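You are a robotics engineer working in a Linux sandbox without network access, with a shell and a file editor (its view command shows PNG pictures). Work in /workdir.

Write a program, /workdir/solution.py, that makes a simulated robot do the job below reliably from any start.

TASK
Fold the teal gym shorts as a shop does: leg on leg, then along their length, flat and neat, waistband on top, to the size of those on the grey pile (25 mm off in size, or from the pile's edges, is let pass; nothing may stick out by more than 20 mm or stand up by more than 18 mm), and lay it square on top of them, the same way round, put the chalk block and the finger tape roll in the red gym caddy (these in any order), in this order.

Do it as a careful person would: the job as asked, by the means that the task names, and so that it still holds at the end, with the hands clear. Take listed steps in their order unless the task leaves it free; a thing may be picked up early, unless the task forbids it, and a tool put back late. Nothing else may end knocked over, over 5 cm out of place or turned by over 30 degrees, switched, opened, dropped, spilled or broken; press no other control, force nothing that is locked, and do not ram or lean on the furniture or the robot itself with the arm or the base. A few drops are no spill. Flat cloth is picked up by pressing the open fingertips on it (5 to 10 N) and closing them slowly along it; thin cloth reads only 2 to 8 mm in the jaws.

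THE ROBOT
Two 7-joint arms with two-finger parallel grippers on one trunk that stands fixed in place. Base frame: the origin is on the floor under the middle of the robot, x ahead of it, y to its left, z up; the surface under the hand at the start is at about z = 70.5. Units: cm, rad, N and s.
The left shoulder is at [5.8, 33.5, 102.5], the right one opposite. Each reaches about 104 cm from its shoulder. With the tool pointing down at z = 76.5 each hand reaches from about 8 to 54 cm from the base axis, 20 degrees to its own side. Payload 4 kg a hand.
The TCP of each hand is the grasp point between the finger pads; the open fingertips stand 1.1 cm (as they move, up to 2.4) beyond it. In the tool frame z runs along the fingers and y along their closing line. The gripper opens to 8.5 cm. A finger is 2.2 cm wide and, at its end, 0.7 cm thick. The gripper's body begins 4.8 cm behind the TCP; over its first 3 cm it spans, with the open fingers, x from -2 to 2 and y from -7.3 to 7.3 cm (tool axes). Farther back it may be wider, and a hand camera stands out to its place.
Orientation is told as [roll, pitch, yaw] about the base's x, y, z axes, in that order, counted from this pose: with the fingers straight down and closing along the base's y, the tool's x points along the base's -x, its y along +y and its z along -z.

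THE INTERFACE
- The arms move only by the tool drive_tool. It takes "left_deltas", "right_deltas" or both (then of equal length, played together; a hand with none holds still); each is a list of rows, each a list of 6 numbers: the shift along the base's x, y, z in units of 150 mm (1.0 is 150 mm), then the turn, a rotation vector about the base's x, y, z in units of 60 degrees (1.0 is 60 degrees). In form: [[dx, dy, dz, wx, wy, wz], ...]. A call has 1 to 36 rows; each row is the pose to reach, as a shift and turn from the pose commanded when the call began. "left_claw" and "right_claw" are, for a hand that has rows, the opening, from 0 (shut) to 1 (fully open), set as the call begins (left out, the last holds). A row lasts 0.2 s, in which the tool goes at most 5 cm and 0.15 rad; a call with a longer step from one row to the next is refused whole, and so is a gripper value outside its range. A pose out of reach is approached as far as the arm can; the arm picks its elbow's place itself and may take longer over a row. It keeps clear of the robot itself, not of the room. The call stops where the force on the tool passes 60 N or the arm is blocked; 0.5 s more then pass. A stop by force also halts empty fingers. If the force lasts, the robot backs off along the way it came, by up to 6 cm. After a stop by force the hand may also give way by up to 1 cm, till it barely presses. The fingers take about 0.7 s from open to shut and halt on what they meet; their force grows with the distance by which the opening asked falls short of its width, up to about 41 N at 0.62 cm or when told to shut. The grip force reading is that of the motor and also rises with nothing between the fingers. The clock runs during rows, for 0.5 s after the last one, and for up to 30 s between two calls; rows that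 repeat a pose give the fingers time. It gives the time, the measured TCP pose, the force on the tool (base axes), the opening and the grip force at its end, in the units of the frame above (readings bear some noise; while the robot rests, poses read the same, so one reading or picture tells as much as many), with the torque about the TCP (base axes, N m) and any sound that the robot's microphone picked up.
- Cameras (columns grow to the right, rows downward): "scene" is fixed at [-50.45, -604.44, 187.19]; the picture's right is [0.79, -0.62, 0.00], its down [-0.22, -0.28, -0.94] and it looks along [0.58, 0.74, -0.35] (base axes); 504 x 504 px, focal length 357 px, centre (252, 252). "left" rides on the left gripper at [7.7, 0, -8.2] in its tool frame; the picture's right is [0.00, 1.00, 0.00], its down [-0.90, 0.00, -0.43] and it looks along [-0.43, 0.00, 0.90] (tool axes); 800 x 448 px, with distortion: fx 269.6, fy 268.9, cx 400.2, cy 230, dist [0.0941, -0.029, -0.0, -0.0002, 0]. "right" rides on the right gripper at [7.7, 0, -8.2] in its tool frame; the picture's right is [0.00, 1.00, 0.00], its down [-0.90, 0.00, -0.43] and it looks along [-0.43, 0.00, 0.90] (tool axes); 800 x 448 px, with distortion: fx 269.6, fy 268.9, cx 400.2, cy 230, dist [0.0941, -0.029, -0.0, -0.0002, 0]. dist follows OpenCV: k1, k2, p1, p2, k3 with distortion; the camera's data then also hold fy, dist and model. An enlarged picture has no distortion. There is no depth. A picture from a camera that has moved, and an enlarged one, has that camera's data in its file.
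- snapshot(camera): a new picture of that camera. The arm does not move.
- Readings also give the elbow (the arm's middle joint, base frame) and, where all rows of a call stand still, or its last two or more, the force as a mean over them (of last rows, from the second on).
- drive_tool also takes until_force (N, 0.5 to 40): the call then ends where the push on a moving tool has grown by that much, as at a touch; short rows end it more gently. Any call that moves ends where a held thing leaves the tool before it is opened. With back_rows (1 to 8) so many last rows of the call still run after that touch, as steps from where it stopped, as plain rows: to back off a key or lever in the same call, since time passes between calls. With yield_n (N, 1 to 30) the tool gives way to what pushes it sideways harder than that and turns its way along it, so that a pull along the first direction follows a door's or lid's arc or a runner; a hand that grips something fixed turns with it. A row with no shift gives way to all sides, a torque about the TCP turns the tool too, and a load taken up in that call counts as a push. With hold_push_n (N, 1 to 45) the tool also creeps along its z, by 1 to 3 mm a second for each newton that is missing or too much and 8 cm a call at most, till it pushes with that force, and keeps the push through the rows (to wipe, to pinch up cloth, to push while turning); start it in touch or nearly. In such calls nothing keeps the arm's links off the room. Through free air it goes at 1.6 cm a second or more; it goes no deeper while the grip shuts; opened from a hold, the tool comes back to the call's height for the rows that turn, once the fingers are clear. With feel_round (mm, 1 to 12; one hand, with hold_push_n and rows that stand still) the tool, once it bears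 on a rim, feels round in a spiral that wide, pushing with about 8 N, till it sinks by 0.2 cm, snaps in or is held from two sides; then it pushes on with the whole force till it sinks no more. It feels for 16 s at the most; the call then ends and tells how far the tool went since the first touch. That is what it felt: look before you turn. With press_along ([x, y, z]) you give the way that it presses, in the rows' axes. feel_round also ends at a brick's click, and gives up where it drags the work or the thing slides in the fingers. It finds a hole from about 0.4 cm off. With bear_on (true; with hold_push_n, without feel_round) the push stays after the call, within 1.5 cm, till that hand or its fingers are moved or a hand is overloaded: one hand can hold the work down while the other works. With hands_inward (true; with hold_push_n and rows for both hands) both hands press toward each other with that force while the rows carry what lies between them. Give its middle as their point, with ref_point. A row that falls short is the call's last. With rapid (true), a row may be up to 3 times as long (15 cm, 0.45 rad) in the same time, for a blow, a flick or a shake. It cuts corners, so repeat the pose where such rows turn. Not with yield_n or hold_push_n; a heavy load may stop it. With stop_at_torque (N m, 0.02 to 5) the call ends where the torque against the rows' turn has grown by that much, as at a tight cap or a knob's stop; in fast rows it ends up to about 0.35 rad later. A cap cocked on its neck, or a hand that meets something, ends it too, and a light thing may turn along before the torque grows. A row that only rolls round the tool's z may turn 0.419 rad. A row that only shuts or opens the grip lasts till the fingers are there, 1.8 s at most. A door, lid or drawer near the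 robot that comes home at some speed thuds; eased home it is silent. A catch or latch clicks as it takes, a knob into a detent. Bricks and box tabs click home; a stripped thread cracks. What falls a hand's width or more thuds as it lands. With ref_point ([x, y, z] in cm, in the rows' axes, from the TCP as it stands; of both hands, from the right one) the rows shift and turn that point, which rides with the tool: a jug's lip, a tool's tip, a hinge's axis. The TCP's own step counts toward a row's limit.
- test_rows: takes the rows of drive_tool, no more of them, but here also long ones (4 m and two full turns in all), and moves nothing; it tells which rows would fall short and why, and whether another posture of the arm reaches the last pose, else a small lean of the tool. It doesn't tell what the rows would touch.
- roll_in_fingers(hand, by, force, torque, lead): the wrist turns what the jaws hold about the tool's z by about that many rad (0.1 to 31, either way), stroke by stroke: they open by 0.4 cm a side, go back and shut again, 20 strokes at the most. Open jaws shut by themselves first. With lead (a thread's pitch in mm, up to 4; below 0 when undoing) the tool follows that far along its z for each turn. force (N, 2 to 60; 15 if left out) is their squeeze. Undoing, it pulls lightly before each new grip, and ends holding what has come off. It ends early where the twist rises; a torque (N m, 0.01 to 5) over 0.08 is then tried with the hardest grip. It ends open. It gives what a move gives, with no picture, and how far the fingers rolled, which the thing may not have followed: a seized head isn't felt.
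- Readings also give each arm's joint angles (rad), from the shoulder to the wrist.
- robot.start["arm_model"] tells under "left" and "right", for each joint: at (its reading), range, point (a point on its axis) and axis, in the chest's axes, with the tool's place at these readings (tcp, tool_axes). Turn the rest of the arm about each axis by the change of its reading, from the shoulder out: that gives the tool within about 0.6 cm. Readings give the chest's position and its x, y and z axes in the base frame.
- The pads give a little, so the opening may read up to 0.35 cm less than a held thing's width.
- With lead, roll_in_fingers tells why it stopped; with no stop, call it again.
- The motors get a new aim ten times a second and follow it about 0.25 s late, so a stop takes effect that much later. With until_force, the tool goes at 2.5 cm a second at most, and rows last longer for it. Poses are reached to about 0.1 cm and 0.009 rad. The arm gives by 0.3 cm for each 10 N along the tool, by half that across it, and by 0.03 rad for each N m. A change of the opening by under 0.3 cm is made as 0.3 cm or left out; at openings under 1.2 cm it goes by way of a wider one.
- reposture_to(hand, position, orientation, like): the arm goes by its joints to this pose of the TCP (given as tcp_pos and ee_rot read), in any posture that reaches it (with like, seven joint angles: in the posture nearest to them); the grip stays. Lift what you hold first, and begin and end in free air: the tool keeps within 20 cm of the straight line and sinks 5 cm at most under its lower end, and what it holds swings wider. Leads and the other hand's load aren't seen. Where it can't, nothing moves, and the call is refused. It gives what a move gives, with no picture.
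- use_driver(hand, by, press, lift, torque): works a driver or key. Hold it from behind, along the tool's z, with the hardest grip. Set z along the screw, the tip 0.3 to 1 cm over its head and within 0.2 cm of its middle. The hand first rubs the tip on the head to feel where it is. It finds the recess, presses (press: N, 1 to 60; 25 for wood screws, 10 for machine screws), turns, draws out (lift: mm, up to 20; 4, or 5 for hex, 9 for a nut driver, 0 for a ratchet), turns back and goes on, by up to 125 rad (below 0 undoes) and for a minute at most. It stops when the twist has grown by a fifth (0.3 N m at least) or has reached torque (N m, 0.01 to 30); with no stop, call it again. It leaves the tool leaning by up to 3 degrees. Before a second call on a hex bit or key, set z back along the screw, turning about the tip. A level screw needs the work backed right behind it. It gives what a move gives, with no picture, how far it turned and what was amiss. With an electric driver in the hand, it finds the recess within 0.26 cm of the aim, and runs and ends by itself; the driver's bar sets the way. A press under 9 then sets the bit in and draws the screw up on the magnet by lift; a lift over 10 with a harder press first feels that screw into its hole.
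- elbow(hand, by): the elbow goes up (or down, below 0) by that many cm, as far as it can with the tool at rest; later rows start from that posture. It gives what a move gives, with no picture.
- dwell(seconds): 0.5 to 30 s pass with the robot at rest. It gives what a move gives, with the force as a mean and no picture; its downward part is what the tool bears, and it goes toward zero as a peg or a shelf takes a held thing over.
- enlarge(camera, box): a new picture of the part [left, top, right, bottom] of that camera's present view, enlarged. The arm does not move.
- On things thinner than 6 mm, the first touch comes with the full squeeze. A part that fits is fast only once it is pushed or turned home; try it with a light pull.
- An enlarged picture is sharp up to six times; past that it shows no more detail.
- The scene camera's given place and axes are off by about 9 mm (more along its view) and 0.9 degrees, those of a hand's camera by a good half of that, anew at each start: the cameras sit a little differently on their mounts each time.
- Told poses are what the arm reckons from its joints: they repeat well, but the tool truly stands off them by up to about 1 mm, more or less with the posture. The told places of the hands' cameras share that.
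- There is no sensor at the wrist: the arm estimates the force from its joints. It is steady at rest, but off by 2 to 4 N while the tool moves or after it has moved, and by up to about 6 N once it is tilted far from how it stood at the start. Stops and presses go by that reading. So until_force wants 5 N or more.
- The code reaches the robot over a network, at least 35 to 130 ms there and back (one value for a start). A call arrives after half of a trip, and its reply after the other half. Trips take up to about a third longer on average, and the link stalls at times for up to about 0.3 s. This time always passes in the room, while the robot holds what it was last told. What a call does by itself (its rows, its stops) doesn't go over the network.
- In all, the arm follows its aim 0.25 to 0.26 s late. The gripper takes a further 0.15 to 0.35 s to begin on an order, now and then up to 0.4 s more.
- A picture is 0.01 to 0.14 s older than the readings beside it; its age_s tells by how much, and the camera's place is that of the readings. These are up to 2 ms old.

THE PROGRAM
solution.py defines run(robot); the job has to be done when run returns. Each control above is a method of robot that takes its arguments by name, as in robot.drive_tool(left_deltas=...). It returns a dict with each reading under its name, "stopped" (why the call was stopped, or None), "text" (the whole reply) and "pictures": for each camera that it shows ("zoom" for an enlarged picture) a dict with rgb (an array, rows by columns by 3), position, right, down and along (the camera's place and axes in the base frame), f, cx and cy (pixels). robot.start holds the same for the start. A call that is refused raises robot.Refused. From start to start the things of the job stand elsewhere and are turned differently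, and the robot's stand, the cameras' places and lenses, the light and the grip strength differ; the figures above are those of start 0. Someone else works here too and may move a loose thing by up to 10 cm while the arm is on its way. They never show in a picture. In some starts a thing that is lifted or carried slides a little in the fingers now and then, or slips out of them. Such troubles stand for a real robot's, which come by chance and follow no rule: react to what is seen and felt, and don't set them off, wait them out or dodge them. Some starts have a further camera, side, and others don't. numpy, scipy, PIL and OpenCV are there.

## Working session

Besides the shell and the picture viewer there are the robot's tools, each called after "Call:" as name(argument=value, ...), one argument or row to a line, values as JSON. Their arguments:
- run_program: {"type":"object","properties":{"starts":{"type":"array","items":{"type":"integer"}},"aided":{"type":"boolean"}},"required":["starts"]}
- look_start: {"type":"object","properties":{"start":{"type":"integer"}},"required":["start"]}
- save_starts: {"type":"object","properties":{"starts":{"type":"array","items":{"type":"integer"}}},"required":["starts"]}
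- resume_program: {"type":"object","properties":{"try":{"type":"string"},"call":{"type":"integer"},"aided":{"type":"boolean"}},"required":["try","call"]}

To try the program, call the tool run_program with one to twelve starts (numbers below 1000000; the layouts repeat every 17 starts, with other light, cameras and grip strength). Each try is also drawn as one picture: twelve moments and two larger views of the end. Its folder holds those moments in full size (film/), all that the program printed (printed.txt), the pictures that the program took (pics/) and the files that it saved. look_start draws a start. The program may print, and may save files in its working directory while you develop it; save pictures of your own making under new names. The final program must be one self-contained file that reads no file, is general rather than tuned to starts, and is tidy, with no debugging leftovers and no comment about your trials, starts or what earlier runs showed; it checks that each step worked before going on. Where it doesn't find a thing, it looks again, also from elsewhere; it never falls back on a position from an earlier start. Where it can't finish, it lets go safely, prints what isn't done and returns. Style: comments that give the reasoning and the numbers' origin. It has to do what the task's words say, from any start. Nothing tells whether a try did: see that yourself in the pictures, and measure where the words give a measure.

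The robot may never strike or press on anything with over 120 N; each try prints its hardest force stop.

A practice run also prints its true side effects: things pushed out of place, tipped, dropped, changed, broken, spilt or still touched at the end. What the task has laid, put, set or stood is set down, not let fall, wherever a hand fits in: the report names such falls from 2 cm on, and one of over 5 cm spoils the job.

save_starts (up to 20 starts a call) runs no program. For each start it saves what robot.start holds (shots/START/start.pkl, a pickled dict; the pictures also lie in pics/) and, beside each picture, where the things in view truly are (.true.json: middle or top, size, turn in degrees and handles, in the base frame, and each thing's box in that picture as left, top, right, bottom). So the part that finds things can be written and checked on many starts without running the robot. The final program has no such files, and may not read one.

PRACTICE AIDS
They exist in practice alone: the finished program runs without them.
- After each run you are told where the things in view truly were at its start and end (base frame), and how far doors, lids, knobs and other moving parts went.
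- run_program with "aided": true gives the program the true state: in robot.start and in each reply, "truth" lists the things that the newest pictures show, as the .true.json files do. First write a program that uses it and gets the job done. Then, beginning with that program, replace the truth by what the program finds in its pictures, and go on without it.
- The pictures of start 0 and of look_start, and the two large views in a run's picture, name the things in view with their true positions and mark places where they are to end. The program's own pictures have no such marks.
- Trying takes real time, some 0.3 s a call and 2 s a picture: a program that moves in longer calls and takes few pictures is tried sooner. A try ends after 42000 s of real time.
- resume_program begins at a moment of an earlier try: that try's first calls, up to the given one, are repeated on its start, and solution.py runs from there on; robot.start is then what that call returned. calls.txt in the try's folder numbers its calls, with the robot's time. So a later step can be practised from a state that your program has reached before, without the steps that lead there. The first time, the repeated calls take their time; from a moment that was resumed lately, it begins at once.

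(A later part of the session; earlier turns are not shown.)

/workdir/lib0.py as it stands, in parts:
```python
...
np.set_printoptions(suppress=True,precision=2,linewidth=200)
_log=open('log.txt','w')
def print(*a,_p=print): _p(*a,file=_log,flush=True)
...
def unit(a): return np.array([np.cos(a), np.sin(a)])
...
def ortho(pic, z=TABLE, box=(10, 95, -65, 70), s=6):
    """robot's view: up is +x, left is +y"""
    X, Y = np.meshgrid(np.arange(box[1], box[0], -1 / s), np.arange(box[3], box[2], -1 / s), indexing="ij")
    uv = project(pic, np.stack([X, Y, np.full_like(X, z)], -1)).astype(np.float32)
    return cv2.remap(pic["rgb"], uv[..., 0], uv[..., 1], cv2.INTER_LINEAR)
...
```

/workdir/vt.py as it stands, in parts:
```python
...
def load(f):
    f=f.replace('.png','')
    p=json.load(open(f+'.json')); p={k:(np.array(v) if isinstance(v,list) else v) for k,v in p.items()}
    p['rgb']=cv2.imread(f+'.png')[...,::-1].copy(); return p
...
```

View /workdir/tmp/m.png

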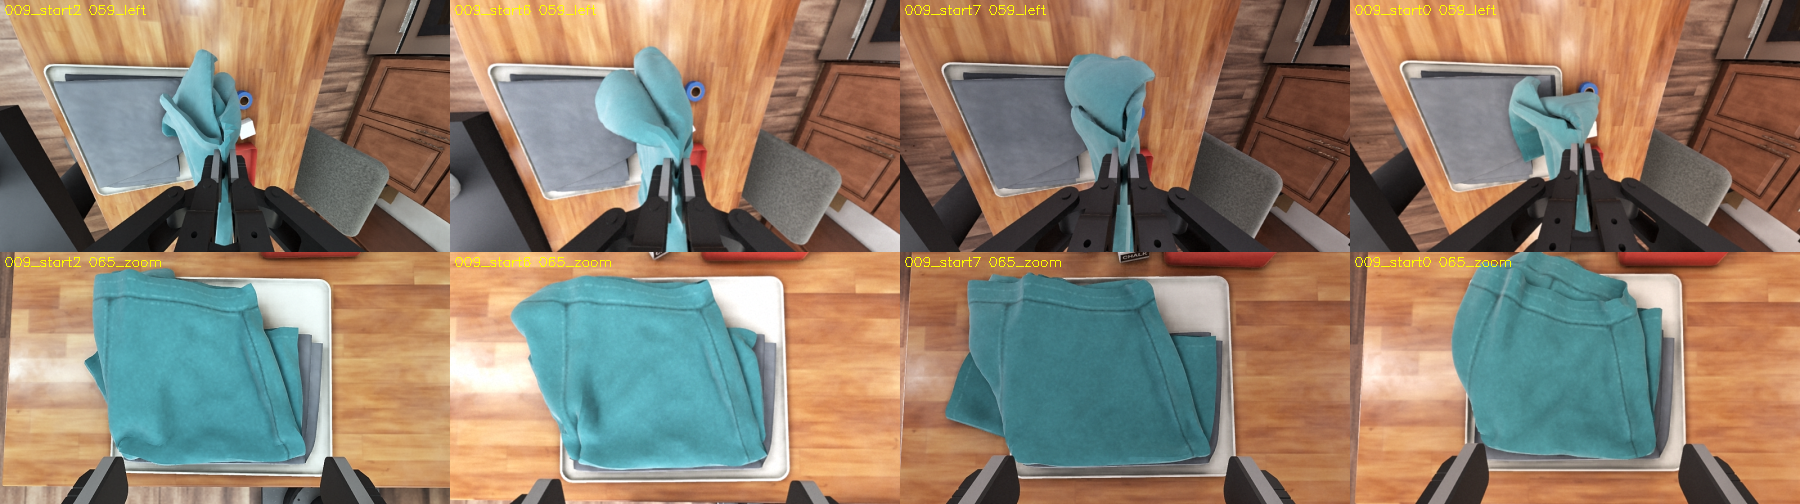

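```bash
cd /workdir && cat > t1.py <<'E'
import cv2,numpy as np,glob
from vt import load
exec(open('lib0.py').read().replace("_log=open('log.txt','w')","import sys;_log=sys.stdout"))
ims=[]
for f,c in (('runs/009_start2/pics/003_right.png',[41.5,-15.2,70.7]),('runs/009_start2/pics/006_zoom.png',[41.5,-15.2,70.7]),('runs/009_start3/pics/006_zoom.png',[36.5,-0.2,70.7])):
    p=load(f); s=28; box=(c[0]-6,c[0]+12,c[1]-10,c[1]+12)
    im=ortho(p,70.8,box,s)[...,::-1].copy()
    cv2.circle(im,(int((box[3]-c[1])*s),int((box[1]-c[0])*s)),5,(0,0,255),-1); ims.append(im)
cv2.imwrite('tmp/m.png',np.hstack(ims))
E
python t1.py; ls runs/003_start2/pics runs/004_start2/pics | tr '\n' ' '; grep -h "^open\|^half " runs/00[67]_start*/printed.txt | cut -c1-250; tail -3 runs/004_start2/printed.txt;  tail -3 runs/005_start2/printed.txt
```

```text
runs/003_start2/pics: 000_left.json 000_left.png 000_right.json 000_right.png 000_scene.json 000_scene.png 002_right.json 002_right.png 004_right.json 004_right.png 008_right.json 008_right.png 011_right.json 011_right.png 012_left.json 012_left.png 014_left.json 014_left.png  runs/004_start2/pics: 015_left.json 015_left.png 016_left.json 016_left.png 018_left.json 018_left.png 021_left.json 021_left.png 023_left.json 023_left.png 026_left.json 026_left.png 028_left.json 028_left.png 031_left.json 031_left.png 035_right.json 035_right.png open t=47 l:[ 38.8 -10.1 121.9] w8.47 F[1. 2. 2.] r:[ 57.3 -58.2 108.7] w4.28 F[0. 2. 0.] [[36.0,-34.6,70.6],[37.5,-0.6,72.5],[78.0,3.0,74.4],[79.6,-28.1,74.5]] [78.3, -11.6, 71.8] 0.75 75.0
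half hang t=63 l:[ 33.1 -35.2 101.7] w0.41 F[3. 2. 1.] r:[ 69.2 -36.2 101.8] w0.44 F[-1. -2. -2.] [[27.7,-35.8,74.8],[27.3,-33.6,74.7],[70.6,-31.9,85.3],[71.4,-39.8,84.6]] [69.3, -36.1, 103.2] 0.14 103.2
half down t=67 l:[33.4 -3.9 74. ] w0.44 F[ 2. -0.  2.] r:[69.3 -4.3 73.9] w0.44 F[-1. -2.  3.] [[26.9,-28.9,71.3],[26.5,-28.2,70.6],[72.7,-16.6,70.6],[71.0,-18.1,75.4]] [69.4, -4.3, 75.3] 0.46 75.4
half t=73 l:[ 35.9 -11.  124.5] w8.47 F[-0. -0.  4.] r:[ 55.5 -58.2 109.8] w4.25 F[-0. -0.  1.] [[26.9,-28.9,71.3],[26.5,-28.2,70.6],[72.7,-16.6,70.6],[70.8,-18.7,75.3]] [70.2, -1.9, 73.7] 0.47 75.3
open t=48 l:[ 36.   3. 125.] w8.53 F[ 2. -0. -1.] r:[ 55.1 -46.9 112. ] w4.29 F[ 0. -0. -0.] [[43.0,8.6,70.7],[47.6,25.4,70.6],[74.9,8.7,74.8],[69.9,-21.2,71.4]] [65.8, -7.9, 72.4] 0.46 76.5
half hang t=66 l:[ 28.2 -21.8 101.8] w0.0 F[-0. -1.  0.] r:[ 57.6 -22.  101.7] w0.32 F[ 0. -0. -2.] [[46.5,-15.9,70.6],[59.7,9.2,71.3],[55.4,-10.6,85.2],[60.2,-29.3,87.2]] [50.0, -26.9, 81.8] 0.25 101.1
half down t=70 l:[28.2 10.1 73.8] w0.0 F[ 0. -1.  0.] r:[57.8 10.  74.2] w0.32 F[-1. -3.  8.] [[46.1,-11.9,70.6],[61.1,11.1,70.6],[54.0,-3.5,72.0],[63.0,-2.4,74.8]] [48.7, -5.2, 77.8] 0.21 80.4
half t=77 l:[ 35.7   3.1 124.4] w8.53 F[ 1. -0. -2.] r:[ 54.8 -47.  111.3] w4.23 F[-1. -1. -0.] [[46.1,-11.9,70.6],[61.2,11.2,70.6],[53.9,-3.6,71.9],[63.1,-3.5,74.0]] [48.5, -5.6, 77.7] 0.22 80.2
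open t=46 l:[ 36.5   0.2 124.6] w8.51 F[ 1. -1.  1.] r:[ 55.4 -54.5 111.5] w4.23 F[0. 1. 0.] [[40.6,-26.1,70.7],[40.5,17.5,70.7],[83.1,9.0,74.5],[83.0,-21.3,74.1]] [82.2, -5.6, 74.4] 0.86 74.8
half hang t=59 l:[45.7 -5.4 84.8] w0.0 F[ 1. -2.  0.] r:[81.6 -8.4 86.3] w0.0 F[1. 1. 1.] [[40.6,-26.1,70.7],[40.5,17.5,70.7],[83.1,9.0,74.5],[83.0,-21.3,74.1]] [82.2, -5.6, 74.4] 0.86 74.8
half down t=65 l:[38.2  5.2 74.4] w0.0 F[ 1. -1. -0.] r:[75.1  4.8 74.3] w0.0 F[1. 1. 1.] [[40.6,-26.1,70.7],[40.5,17.5,70.7],[83.1,9.0,74.5],[83.0,-21.3,74.1]] [82.2, -5.6, 74.4] 0.86 74.8
half t=72 l:[ 36.   -1.8 125. ] w8.51 F[-0. -2.  2.] r:[ 55.  -51.7 112. ] w4.28 F[-0.  0.  1.] [[40.6,-26.1,70.7],[40.5,17.5,70.7],[83.1,9.0,74.4],[83.0,-21.3,74.1]] [82.1, -5.6, 74.4] 0.86 74.7
short left [3.9940e+01 3.5950e+01 1.0959e+02 3.1500e+00 2.0000e-02 0.0000e+00] [ 40.    35.   110.     3.14   0.     0.  ] [1.878, -0.567, 1.3, 1.669, 0.557, 1.618, -0.593]
 t=44 l:[ 39.9  36.  109.6] w5.07 F[ 2.5 -0.5  4.3] r:[ 48.  -12.6 112.1] w5.03 F[-0.6 -2.4  0.2]
     [[70.8, -32.8, 70.6], [77.2, 8.8, 70.7], [34.2, 5.4, 73.4], [32.8, -29.6, 72.4]] [32.6, -11.4, 70.7] 0.81 74.6
end t=76 l:[ 42.  45. 105.] w5.07 F[ 1. -1.  2.] r:[ 35.8 -12.  124.4] w8.53 F[ 4.6 -0.2 -0.5]
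     [[71.3, -41.4, 70.7], [77.1, 8.1, 70.7], [35.9, 4.1, 73.4], [32.6, -29.6, 72.2]] [33.5, -11.7, 70.7] 0.83 74.9
419.4642724990845
```

View /workdir/tmp/m.png

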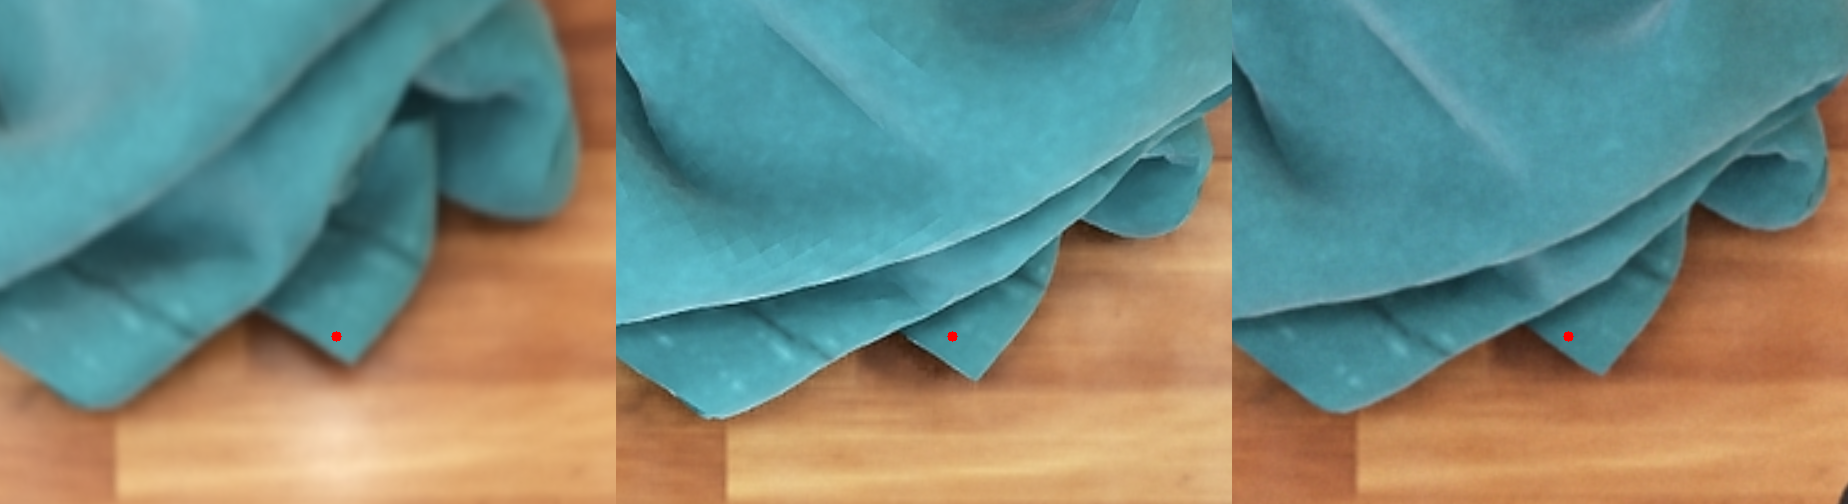

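```bash
cd /workdir && python - <<'E'
import cv2,numpy as np,subprocess
rows=[]
for idx,crop in ((7,(250,550,0,330)),(8,(250,550,0,330))):
    r=[]
    for s in (0,4,9,2,6,1,5,11,3,7):
        f=subprocess.check_output(['./pk','009',str(s),str(idx)]).decode().strip()
        im=cv2.imread(f)[crop[2]:crop[3],crop[0]:crop[1]]; im=cv2.resize(im,None,fx=.64,fy=.64,interpolation=cv2.INTER_AREA)
        cv2.putText(im,str(s),(3,15),0,.6,(0,255,255),2); r.append(im)
    rows.append(np.hstack(r))
cv2.imwrite('tmp/m.png',np.vstack(rows))
E
for s in 0 4 9 2 6 1 5; do grep -E "^hang t|^near B|^at B" runs/009_start$s/log.txt | python -c "
import sys,re
print($s,[ (re.search(r't=(\d+)',l).group(1), re.findall(r'\[([-\d.]+,[-\d.]+,[-\d.]+)\]',l)[2]) for l in sys.stdin])"; done; python - <<'E'
import json,glob
for t in json.load(open(glob.glob('/workdir/shots/2/pics/*right*.true.json')[0]))['things']:
    if 'teal' in t['name']: print(t)
E
```

```text
0 [('23', '48.3,-11.2,85.0'), ('24', '49.6,-12.5,84.8'), ('26', '49.9,-12.9,84.7')]
4 [('19', '43.9,3.9,86.1'), ('21', '45.5,3.4,85.9'), ('23', '45.7,2.2,85.5')]
9 [('22', '44.4,-0.9,85.9'), ('25', '47.0,-2.3,85.5'), ('27', '47.8,-3.0,85.3')]
2 [('20', '46.8,-5.3,85.2'), ('22', '48.6,-7.0,85.0'), ('23', '48.8,-7.5,84.9')]
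6 [('20', '45.9,-1.8,84.9'), ('22', '46.1,-2.3,84.8'), ('24', '46.4,-2.5,84.8')]
1 [('23', '52.1,-9.4,94.8'), ('25', '52.1,-9.5,94.8'), ('27', '51.2,-10.3,94.5')]
5 [('20', '52.0,1.1,95.4'), ('22', '51.6,2.0,95.4'), ('23', '50.3,0.6,94.9')]
{'name': 'teal gym shorts', 'centre': [50.5, -12.3, 74.0], 'corners': [[55.4, -0.2, 70.7], [42.6, -0.4, 70.9], [46.5, -23.8, 70.6], [59.5, -19.2, 74.8]], 'top_z': 82.7, 'own_corners': [[55.4, -13.4, 70.6], [54.9, -1.6, 70.6], [43.8, -0.4, 71.0], [41.5, -15.2, 70.7]], 'lies_open': 0.18, 'neck': [48.4, -4.6, 70.6], 'box': [409, 76, 611, 252]}
```

View /workdir/tmp/m.png

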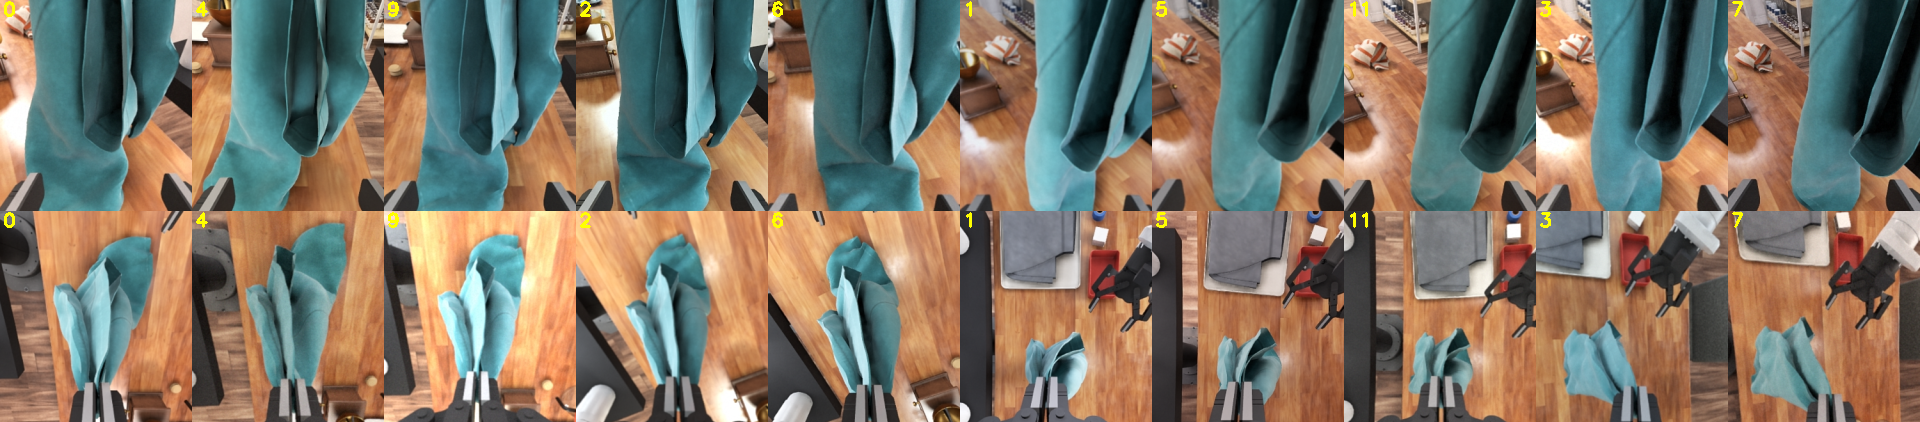

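```bash
cd /workdir && cat runs/009_start2/pics/004_left.json; echo; cat runs/009_start2/pics/005_zoom.json; echo; cat vt.py; python -c "
import cv2,pickle;print(cv2.__version__)
s=pickle.load(open('shots/2/start.pkl','rb'));print(s.keys());print({k:type(v) for k,v in s['pictures']['left'].items()}); print([ (j['range']) for j in s['arm_model']['left']['joints']] if 'joints' in s['arm_model']['left'] else s['arm_model']['left'])"; sed -n 1,6p runs/009_start2/calls.txt | cut -c1-200
```

```text
{"position": [38.32, 15.02, 135.9], "right": [-0.0036, -1.0, -0.0011], "down": [-0.994, 0.0036, -0.1089], "along": [0.1089, 0.0008, -0.994], "f": 269.6, "cx": 400.2, "cy": 230.0, "fy": 268.9, "dist": [0.0941, -0.029, -0.0, -0.0002, 0], "model": "radial", "age_s": 0.022}
{"position": [38.32, 15.01, 135.89], "right": [-0.0039, -1.0, -0.0014], "down": [-0.994, 0.004, -0.1086], "along": [0.1086, 0.001, -0.9941], "f": 397.5, "cx": 430.9, "cy": 266.5, "age_s": 0.046}
import json,cv2,numpy as np,sys
from lib0 import *
def load(f):
    f=f.replace('.png','')
    p=json.load(open(f+'.json')); p={k:(np.array(v) if isinstance(v,list) else v) for k,v in p.items()}
    p['rgb']=cv2.imread(f+'.png')[...,::-1].copy(); return p
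def grid(im,box,s):
    im=im.copy()
    for x in range(int(np.ceil(box[0]/10))*10,int(box[1]),10):
        r=int((box[1]-x)*s); cv2.putText(im,str(x),(2,r+4),0,0.4,(255,255,0),1)
        for y in range(int(np.ceil(box[2]/10))*10,int(box[3]),10):
            c=int((box[3]-y)*s); cv2.drawMarker(im,(c,r),(255,255,0),cv2.MARKER_CROSS,5,1); cv2.putText(im,str(y),(c-10,12),0,0.4,(255,255,0),1)
    return im
if __name__=='__main__':
    # vt.py out x0,x1,y0,y1 scale z cols files
    box=tuple(map(float,sys.argv[2].split(','))); s=float(sys.argv[3]); z=float(sys.argv[4]); cols=int(sys.argv[5])
    ims=[]
    for f in sys.argv[6:]:
        im=grid(ortho(load(f),z,box,s),box,s); cv2.putText(im,f.split('/')[1]+' '+f.split('/')[-1][:-4],(25,im.shape[0]-6),0,0.45,(255,255,255),1); ims.append(im)
    while len(ims)%cols: ims.append(ims[0]*0)
    cv2.imwrite(sys.argv[1],np.vstack([np.hstack(ims[a:a+cols]) for a in range(0,len(ims),cols)])[...,::-1])
4.12.0
dict_keys(['stopped', 'text', 'clock', 'left_tcp_pos', 'left_ee_rot', 'left_contact_force', 'left_ft_torque', 'left_grip_width', 'left_finger_force', 'left_joint angles', 'left_elbow', 'right_tcp_pos', 'right_ee_rot', 'right_contact_force', 'right_ft_torque', 'right_grip_width', 'right_finger_force', 'right_joint angles', 'right_elbow', 'chest position', 'chest axes', 'pictures', 'arm_model'])
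{'position': <class 'numpy.ndarray'>, 'right': <class 'numpy.ndarray'>, 'down': <class 'numpy.ndarray'>, 'along': <class 'numpy.ndarray'>, 'f': <class 'float'>, 'cx': <class 'float'>, 'cy': <class 'float'>, 'fy': <class 'float'>, 'dist': <class 'numpy.ndarray'>, 'model': <class 'str'>, 'age_s': <class 'float'>, 'rgb': <class 'numpy.ndarray'>}
{'at': [0.04922, 0.37176, -0.63652, 1.46852, 0.22183, 1.37445, 2.44503], 'range': [[-3.05433, 3.05433], [-2.19911, 2.19911], [-3.05433, 3.05433], [0.03491, 2.53073], [-3.05433, 3.05433], [-2.04204, 2.04204], [-3.05433, 3.05433]], 'point': [[6.0, 33.0, -12.84], [6.03, 33.54, 0.0], [13.69, 33.8, 19.6], [20.94, 32.93, 39.34], [36.25, 19.32, 35.41], [44.21, 12.65, 33.34], [44.19, 12.63, 16.59]], 'axis': [[0.0, 0.0, -1.0], [0.0492, 0.9988, 0.0], [0.3628, -0.0179, 0.9317], [0.5926, 0.776, -0.2159], [0.7525, -0.629, -0.1954], [0.6413, 0.7673, -0.0001], [-0.0002, 0.0001, -1.0]], 'slides': [False, False, False, False, False, False, False], 'tcp': [44.19, 12.63, 2.39], 'tool_axes': [[-1.0, -0.0003, 0.0002], [-0.0003, 1.0, 0.0001], [-0.0002, 0.0001, -1.0]]}
1 6.0 s drive_tool
2 6.1 s snapshot
3 6.1 s snapshot
4 6.2 s enlarge
5 6.3 s enlarge
6 8.1 s drive_tool
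```

```bash
cd /workdir && cat > t1.py <<'E'
import cv2,numpy as np,glob,json
from vt import load
from lib0 import ortho,unit
ims=[]
for s in (2,9,5):
    T=[t for f in glob.glob(f'shots/{s}/pics/*.true.json') for t in json.load(open(f))['things'] if t['name']=='folded gym shorts' and t['centre'][2]>72.5][0]
    c=np.array(T['centre']); p=load(f'runs/009_start{s}/pics/005_zoom.png'); k=13; box=(c[0]-20,c[0]+32,c[1]-24,c[1]+24)
    im=ortho(p,74.0,box,k)[...,::-1].copy(); a=np.radians(T['yaw']+90); u,v=unit(a),unit(a+np.pi/2)
    P=np.array([c[:2]+u*i*13.9+v*j*15.85 for i,j in((1,1),(1,-1),(-1,-1),(-1,1))])
    cv2.polylines(im,[np.c_[(box[3]-P[:,1])*k,(box[1]-P[:,0])*k].astype(np.int32)],True,(0,0,255),1); ims.append(im); print(T)
cv2.imwrite('tmp/m.png',np.hstack(ims))
E
python t1.py
```

```text
{'name': 'folded gym shorts', 'centre': [41.0, 36.4, 73.3], 'size': [31.7, 27.8, 1.6], 'yaw': -90.0, 'tilt': 0, 'foot_top_z': [72.5, 74.1], 'box': [66, 164, 82, 168]}
{'name': 'folded gym shorts', 'centre': [42.7, 33.2, 73.3], 'size': [31.7, 27.8, 1.6], 'yaw': -96.0, 'tilt': 0, 'foot_top_z': [72.5, 74.1], 'box': [67, 106, 91, 114]}
{'name': 'folded gym shorts', 'centre': [42.7, 41.4, 73.3], 'size': [31.7, 27.8, 1.6], 'yaw': -93.0, 'tilt': 0, 'foot_top_z': [72.5, 74.1], 'box': [80, 122, 100, 126]}
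```

View /workdir/tmp/m.png

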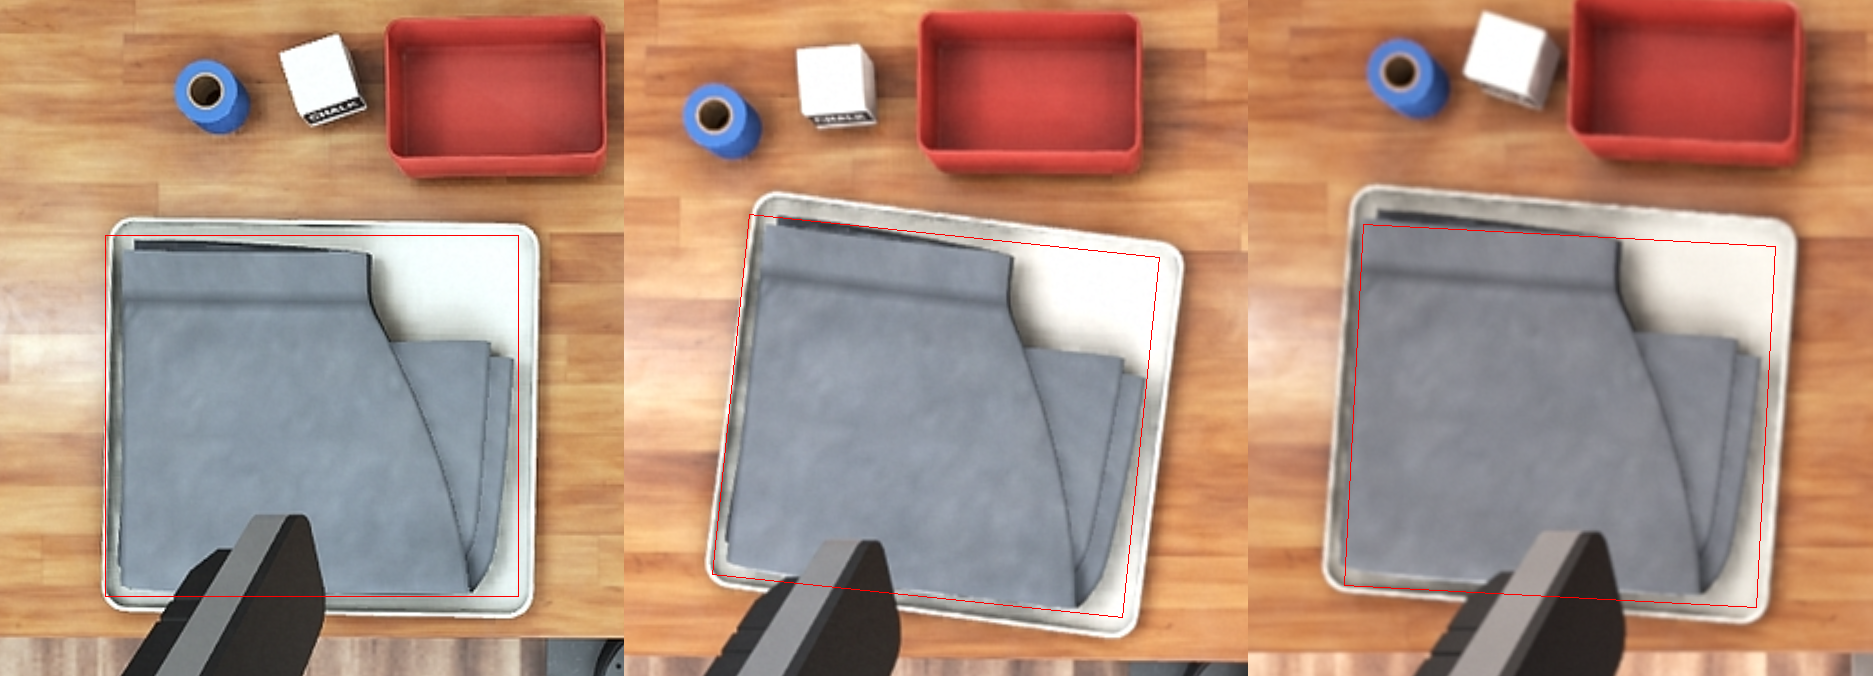

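```bash
cd /workdir && ls && cat lib0.py
```

```text
e1.py
e2.py
e3.py
e4.py
e5.py
e6.py
e7.py
fake.py
keys.py
lib0.py
log.txt
mk.sh
mont.py
pics
pk
runs
shots
solution.py
start0
t1.py
tmp
vt.py
import numpy as np, cv2, time, pickle
from scipy.spatial.transform import Rotation as Rot
np.set_printoptions(suppress=True,precision=2,linewidth=200)
_log=open('log.txt','w')
def print(*a,_p=print): _p(*a,file=_log,flush=True)
HANDS = ("left", "right")
SIDE = {"left": 1, "right": -1}
TABLE = 70.5
PI=np.pi
def pose(p, yaw, lean=(0, 0)):
    """x,y,z, yaw, lean vector (where the fingers point, rad from straight down)"""
    return np.array([*p, yaw, *lean], float)
def ori(q):
    return Rot.from_rotvec([q[5], -q[4], 0]) * Rot.from_rotvec([0, 0, q[3]])
def unit(a): return np.array([np.cos(a), np.sin(a)])
def project(pic, P):
    d = np.asarray(P, float) - pic["position"]
    z = d @ np.asarray(pic["along"]); zz=np.maximum(z,1e-3)
    x = d @ np.asarray(pic["right"]) / zz; y = d @ np.asarray(pic["down"]) / zz
    k = pic.get("dist")
    r2 = x * x + y * y
    bad=(z<=0.1)|(r2>3.2)
    if k is not None:
        g = 1 + k[0] * r2 + k[1] * r2 ** 2 + k[4] * r2 ** 3
        x, y = x * g + 2 * k[2] * x * y + k[3] * (r2 + 2 * x * x), y * g + k[2] * (r2 + 2 * y * y) + 2 * k[3] * x * y
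    uv=np.stack([pic["cx"] + pic["f"] * x, pic["cy"] + pic.get("fy", pic["f"]) * y], -1)
    return np.where(bad[...,None],-1e4,uv)
def ortho(pic, z=TABLE, box=(10, 95, -65, 70), s=6):
    """robot's view: up is +x, left is +y"""
    X, Y = np.meshgrid(np.arange(box[1], box[0], -1 / s), np.arange(box[3], box[2], -1 / s), indexing="ij")
    uv = project(pic, np.stack([X, Y, np.full_like(X, z)], -1)).astype(np.float32)
    return cv2.remap(pic["rgb"], uv[..., 0], uv[..., 1], cv2.INTER_LINEAR)
class Bot:
    def __init__(s, robot):
        s.r = robot; s.last = dict(robot.start); s.n=0; s.cmd={}; s.known={}; s.take(robot.start)
        s.sync()
    def measured(s,h):
        R = Rot.from_euler("xyz", s.last[h + "_ee_rot"])
        d = R.apply([0, 0, -1]); n=np.hypot(d[0],d[1])
        lean = d[:2] / max(n,1e-9) * np.arctan2(n,-d[2])
        yaw = (Rot.from_rotvec([lean[1], -lean[0], 0]).inv() * R).as_rotvec()[2]
        ref = SIDE[h]*(2.8 - s.last[h+"_joint angles"][6]) if h not in s.cmd else s.cmd[h][3]
        yaw += 2*PI*np.round((ref-yaw)/(2*PI))
        return pose(s.pos(h), yaw, lean)
    def sync(s, hands=HANDS):
        for h in hands: s.cmd[h] = s.measured(h)
    def pos(s, h): return np.array(s.last[h + "_tcp_pos"], float)
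    def width(s,h): return s.last[h+"_grip_width"]
    def force(s,h): return np.array(s.last[h+"_contact_force"])
    def take(s, rep):
        s.last.update(rep)
        t=rep.get('truth') or []
        for x in (t['things'] if isinstance(t,dict) else t):
            if x['name']=='folded gym shorts' and x['centre'][2]<72.5: continue
            s.known[x['name']]=x
        return rep
    def play(s, paths, claw=None, **kw):
        n = len(next(iter(paths.values())))
        for a in range(0, n, 36):
            args = dict(kw)
            for h, P in paths.items():
                q0 = s.cmd[h]; r0=ori(q0).inv()
                args[h + "_deltas"] = [[*map(float,(q[:3] - q0[:3]) / 15), *map(float,(ori(q) * r0).as_rotvec() / (PI / 3))] for q in P[a:a + 36]]
                if claw and h in claw and a==0: args[h + "_claw"] = float(claw[h])
            rep = s.take(s.r.drive_tool(**args))
            for h, P in paths.items():
                s.cmd[h] = np.array(P[a:a + 36][-1])
            if rep["stopped"] or 'hold_push_n' in kw or 'until_force' in kw:
                s.sync(paths.keys())
            if rep["stopped"]:
                print('STOPPED',rep['stopped']); break
            for h in paths:
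                m=s.measured(h); e=np.linalg.norm(m[:3]-s.cmd[h][:3]); er=(ori(m)*ori(s.cmd[h]).inv()).magnitude()
                if e>1.0 or er>0.06:
                    print('short',h,m.round(2),s.cmd[h].round(2),s.last[h+'_joint angles']); s.sync([h])
        return rep
    def go(s, step=4.5, claw=None, hold=0, turn=0.14, kw={}, **way):
        paths = {h: [] for h in way}
        way = {h: (w if isinstance(w, list) else [w]) for h, w in way.items()}
        cur = {h: s.cmd[h] for h in way}
        for k in range(len(next(iter(way.values())))):
            n = 1
            for h in way:
                d=way[h][k]-cur[h]
                n = max(n, int(np.ceil(np.linalg.norm(d[:3]) / step)), int(np.ceil((abs(d[3])+np.linalg.norm(d[4:])) / turn)))
            for h in way:
                paths[h]+=[cur[h]+(way[h][k]-cur[h])*i/n for i in range(1,n+1)]
                cur[h]=way[h][k]
        for h in way: paths[h] += [cur[h]] * hold
        return s.play(paths, claw, **kw)
    def by(s,h,dx=0,dy=0,dz=0): return s.cmd[h]+[dx,dy,dz,0,0,0]
    def grip(s, rows=1, kw={}, **claw):
        return s.play({h: [s.cmd[h]] * rows for h in claw}, claw, **kw)
    def snap(s, cam):
        rep = s.take(s.r.snapshot(camera=cam))
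        return rep["pictures"][cam]
    def truth(s, name='teal gym shorts'):
        return s.known.get(name)
    def tell(s,tag=''):
        t=s.truth()
        print(tag,'t=%.0f'%s.last['clock'],*[f"{h[0]}:{s.pos(h).round(1)} w{s.width(h)} F{s.force(h).round()}" for h in HANDS],*([str(t['own_corners']).replace(' ',''),t['neck'],t['lies_open'],t['top_z']] if t else []))
SHOULDER={h:np.array([5.8,33.5*SIDE[h],102.5]) for h in HANDS}
def axis_z(lean):
    a=np.hypot(*lean); 
    return np.array([*(np.array(lean)*np.sinc(a/PI)),-np.cos(a)])
def auto_lean(h,p,lo=33,hi=69,r=None):
    """least lean that keeps the wrist at a comfortable distance from the shoulder"""
    p=np.array(p,float); r=(p-SHOULDER[h])[:2] if r is None else np.array(r,float); r=r/np.linalg.norm(r)
    for a in sorted(np.arange(-0.8,1.5,0.02),key=abs):
        d=np.linalg.norm(p-31*axis_z(r*a)-SHOULDER[h])
        if lo<=d<=hi and a>=(p[2]-121)*0.04: return r*a
    return r*1.2
def tip(w): return 2.4-1.3*(w/8.5)**3
def tpose(h,p,yaw,lean=None,w=0):
    """pose that puts the fingertips' middle at p"""
    p=np.array(p,float)
    lean=auto_lean(h,p+[0,0,2.4]) if lean is None else np.array(lean,float)
    return pose(p-axis_z(lean)*tip(w),yaw,lean)
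def overview(b,h='right',y=-12,x=36):
    b.go(claw={h:1},**{h:pose([x,y,125],PI*SIDE[h],(0.55,0))})
    return b.snap(h)
def pinch(b,h,xy,yaw,w=5,lean=None,z=TABLE,push=7,above=8):
    q=tpose(h,[*xy,z+1.2],yaw,lean,w)
    b.go(claw={h:w/8.5},**{h:[q+[0,0,above,0,0,0],q]})
    b.grip(rows=4,kw=dict(hold_push_n=push,press_along=[0,0,-1]),**{h:w/8.5}); b.tell('pressed')
    b.grip(rows=5,kw=dict(hold_push_n=push,press_along=[0,0,-1]),**{h:0}); b.tell('shut')
from scipy import ndimage as ndi
BOX=(10,100,-70,75); S=5
def to_xy(rc): rc=np.asarray(rc,float); return np.stack([BOX[1]-rc[...,0]/S,BOX[3]-rc[...,1]/S],-1)
def to_rc(xy): xy=np.asarray(xy,float); return np.stack([(BOX[1]-xy[...,0])*S,(BOX[3]-xy[...,1])*S],-1)
def teal(rgb):
    f=cv2.GaussianBlur(rgb,(0,0),0.8).astype(np.float32); r,g,bl=f[...,0],f[...,1],f[...,2]
    return (g>r*1.15+6)&(bl>r*1.1+4)&(g>bl*0.78)
def biggest(m):
    l,n=ndi.label(m)
    return l==1+np.argmax(ndi.sum(m,l,range(1,n+1))) if n else m
def cloth_map(pic,z=TABLE+0.7):
    return ndi.binary_fill_holes(biggest(teal(ortho(pic,z,BOX,S))))
def inside(m,xy):
    rc=np.round(to_rc(xy)).astype(int); return m[np.clip(rc[...,0],0,m.shape[0]-1),np.clip(rc[...,1],0,m.shape[1]-1)]
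def outline(m):
    c=max(cv2.findContours(m.astype(np.uint8),cv2.RETR_EXTERNAL,cv2.CHAIN_APPROX_NONE)[0],key=len)[:,0,::-1]
    return to_xy(c)
def zoom(b,h,pic,x=(18,92),y=(-55,25)):
    uv=project(pic,[[a,c,TABLE] for a in x for c in y]); lo=np.maximum(uv.min(0),0); hi=np.minimum(uv.max(0),[799,447])
    return b.r.enlarge(camera=h,box=[int(lo[0]),int(lo[1]),int(hi[0]),int(hi[1])])['pictures']['zoom']
def pinch2(b,spec,push=8,above=8,z=TABLE):
    """spec: hand -> (xy,yaw,w,lean)"""
    q={h:tpose(h,[*s[0],z+1.0],s[1],s[3],s[2]) for h,s in spec.items()}
    cl={h:s[2]/8.5 for h,s in spec.items()}
    b.go(claw=cl,**{h:[q[h]+[0,0,above,0,0,0],q[h]] for h in q})
    b.grip(rows=5,kw=dict(hold_push_n=push,press_along=[0,0,-1]),**cl); b.tell('pressed')
    b.grip(rows=2,kw=dict(hold_push_n=push,press_along=[0,0,-1]),**{h:0 for h in q}); b.tell('shut')

def path(*ps): return {h:[p[h] for p in ps] for h in ps[0]}
def taut(b,most,back=0.8):
    d=b.cmd['left'][:3]-b.cmd['right'][:3]; d/=np.linalg.norm(d)
    r=b.go(step=0.5,kw=dict(until_force=6),left=b.by('left',*(d*most/2)),right=b.by('right',*(-d*most/2)))
    span=np.linalg.norm(b.pos('left')-b.pos('right')); b.tell('taut %.1f %s'%(span,bool(r['stopped'])))
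    tips={h:b.pos(h)+axis_z(b.cmd[h][4:])*2.4 for h in HANDS}
    return np.linalg.norm(tips['left']-tips['right'])-(back if r['stopped'] else 0)
def pat(b,spec,z,push=12,w=8.5,slide=(0,0)):
    q={h:tpose(h,[*s[0],z],s[1],s[2],w) for h,s in spec.items()}
    b.go(claw={h:w/8.5 for h in q},**{h:[q[h]+[0,0,6,0,0,0],q[h]+[0,0,2,0,0,0]] for h in q})
    b.go(step=1.0,**{h:q[h]+[*slide,0,0,0,0] for h in q},hold=1); b.tell('patted')
    b.go(**{h:q[h]+[*slide,6,0,0,0] for h in q}); b.tell('pat off')
```

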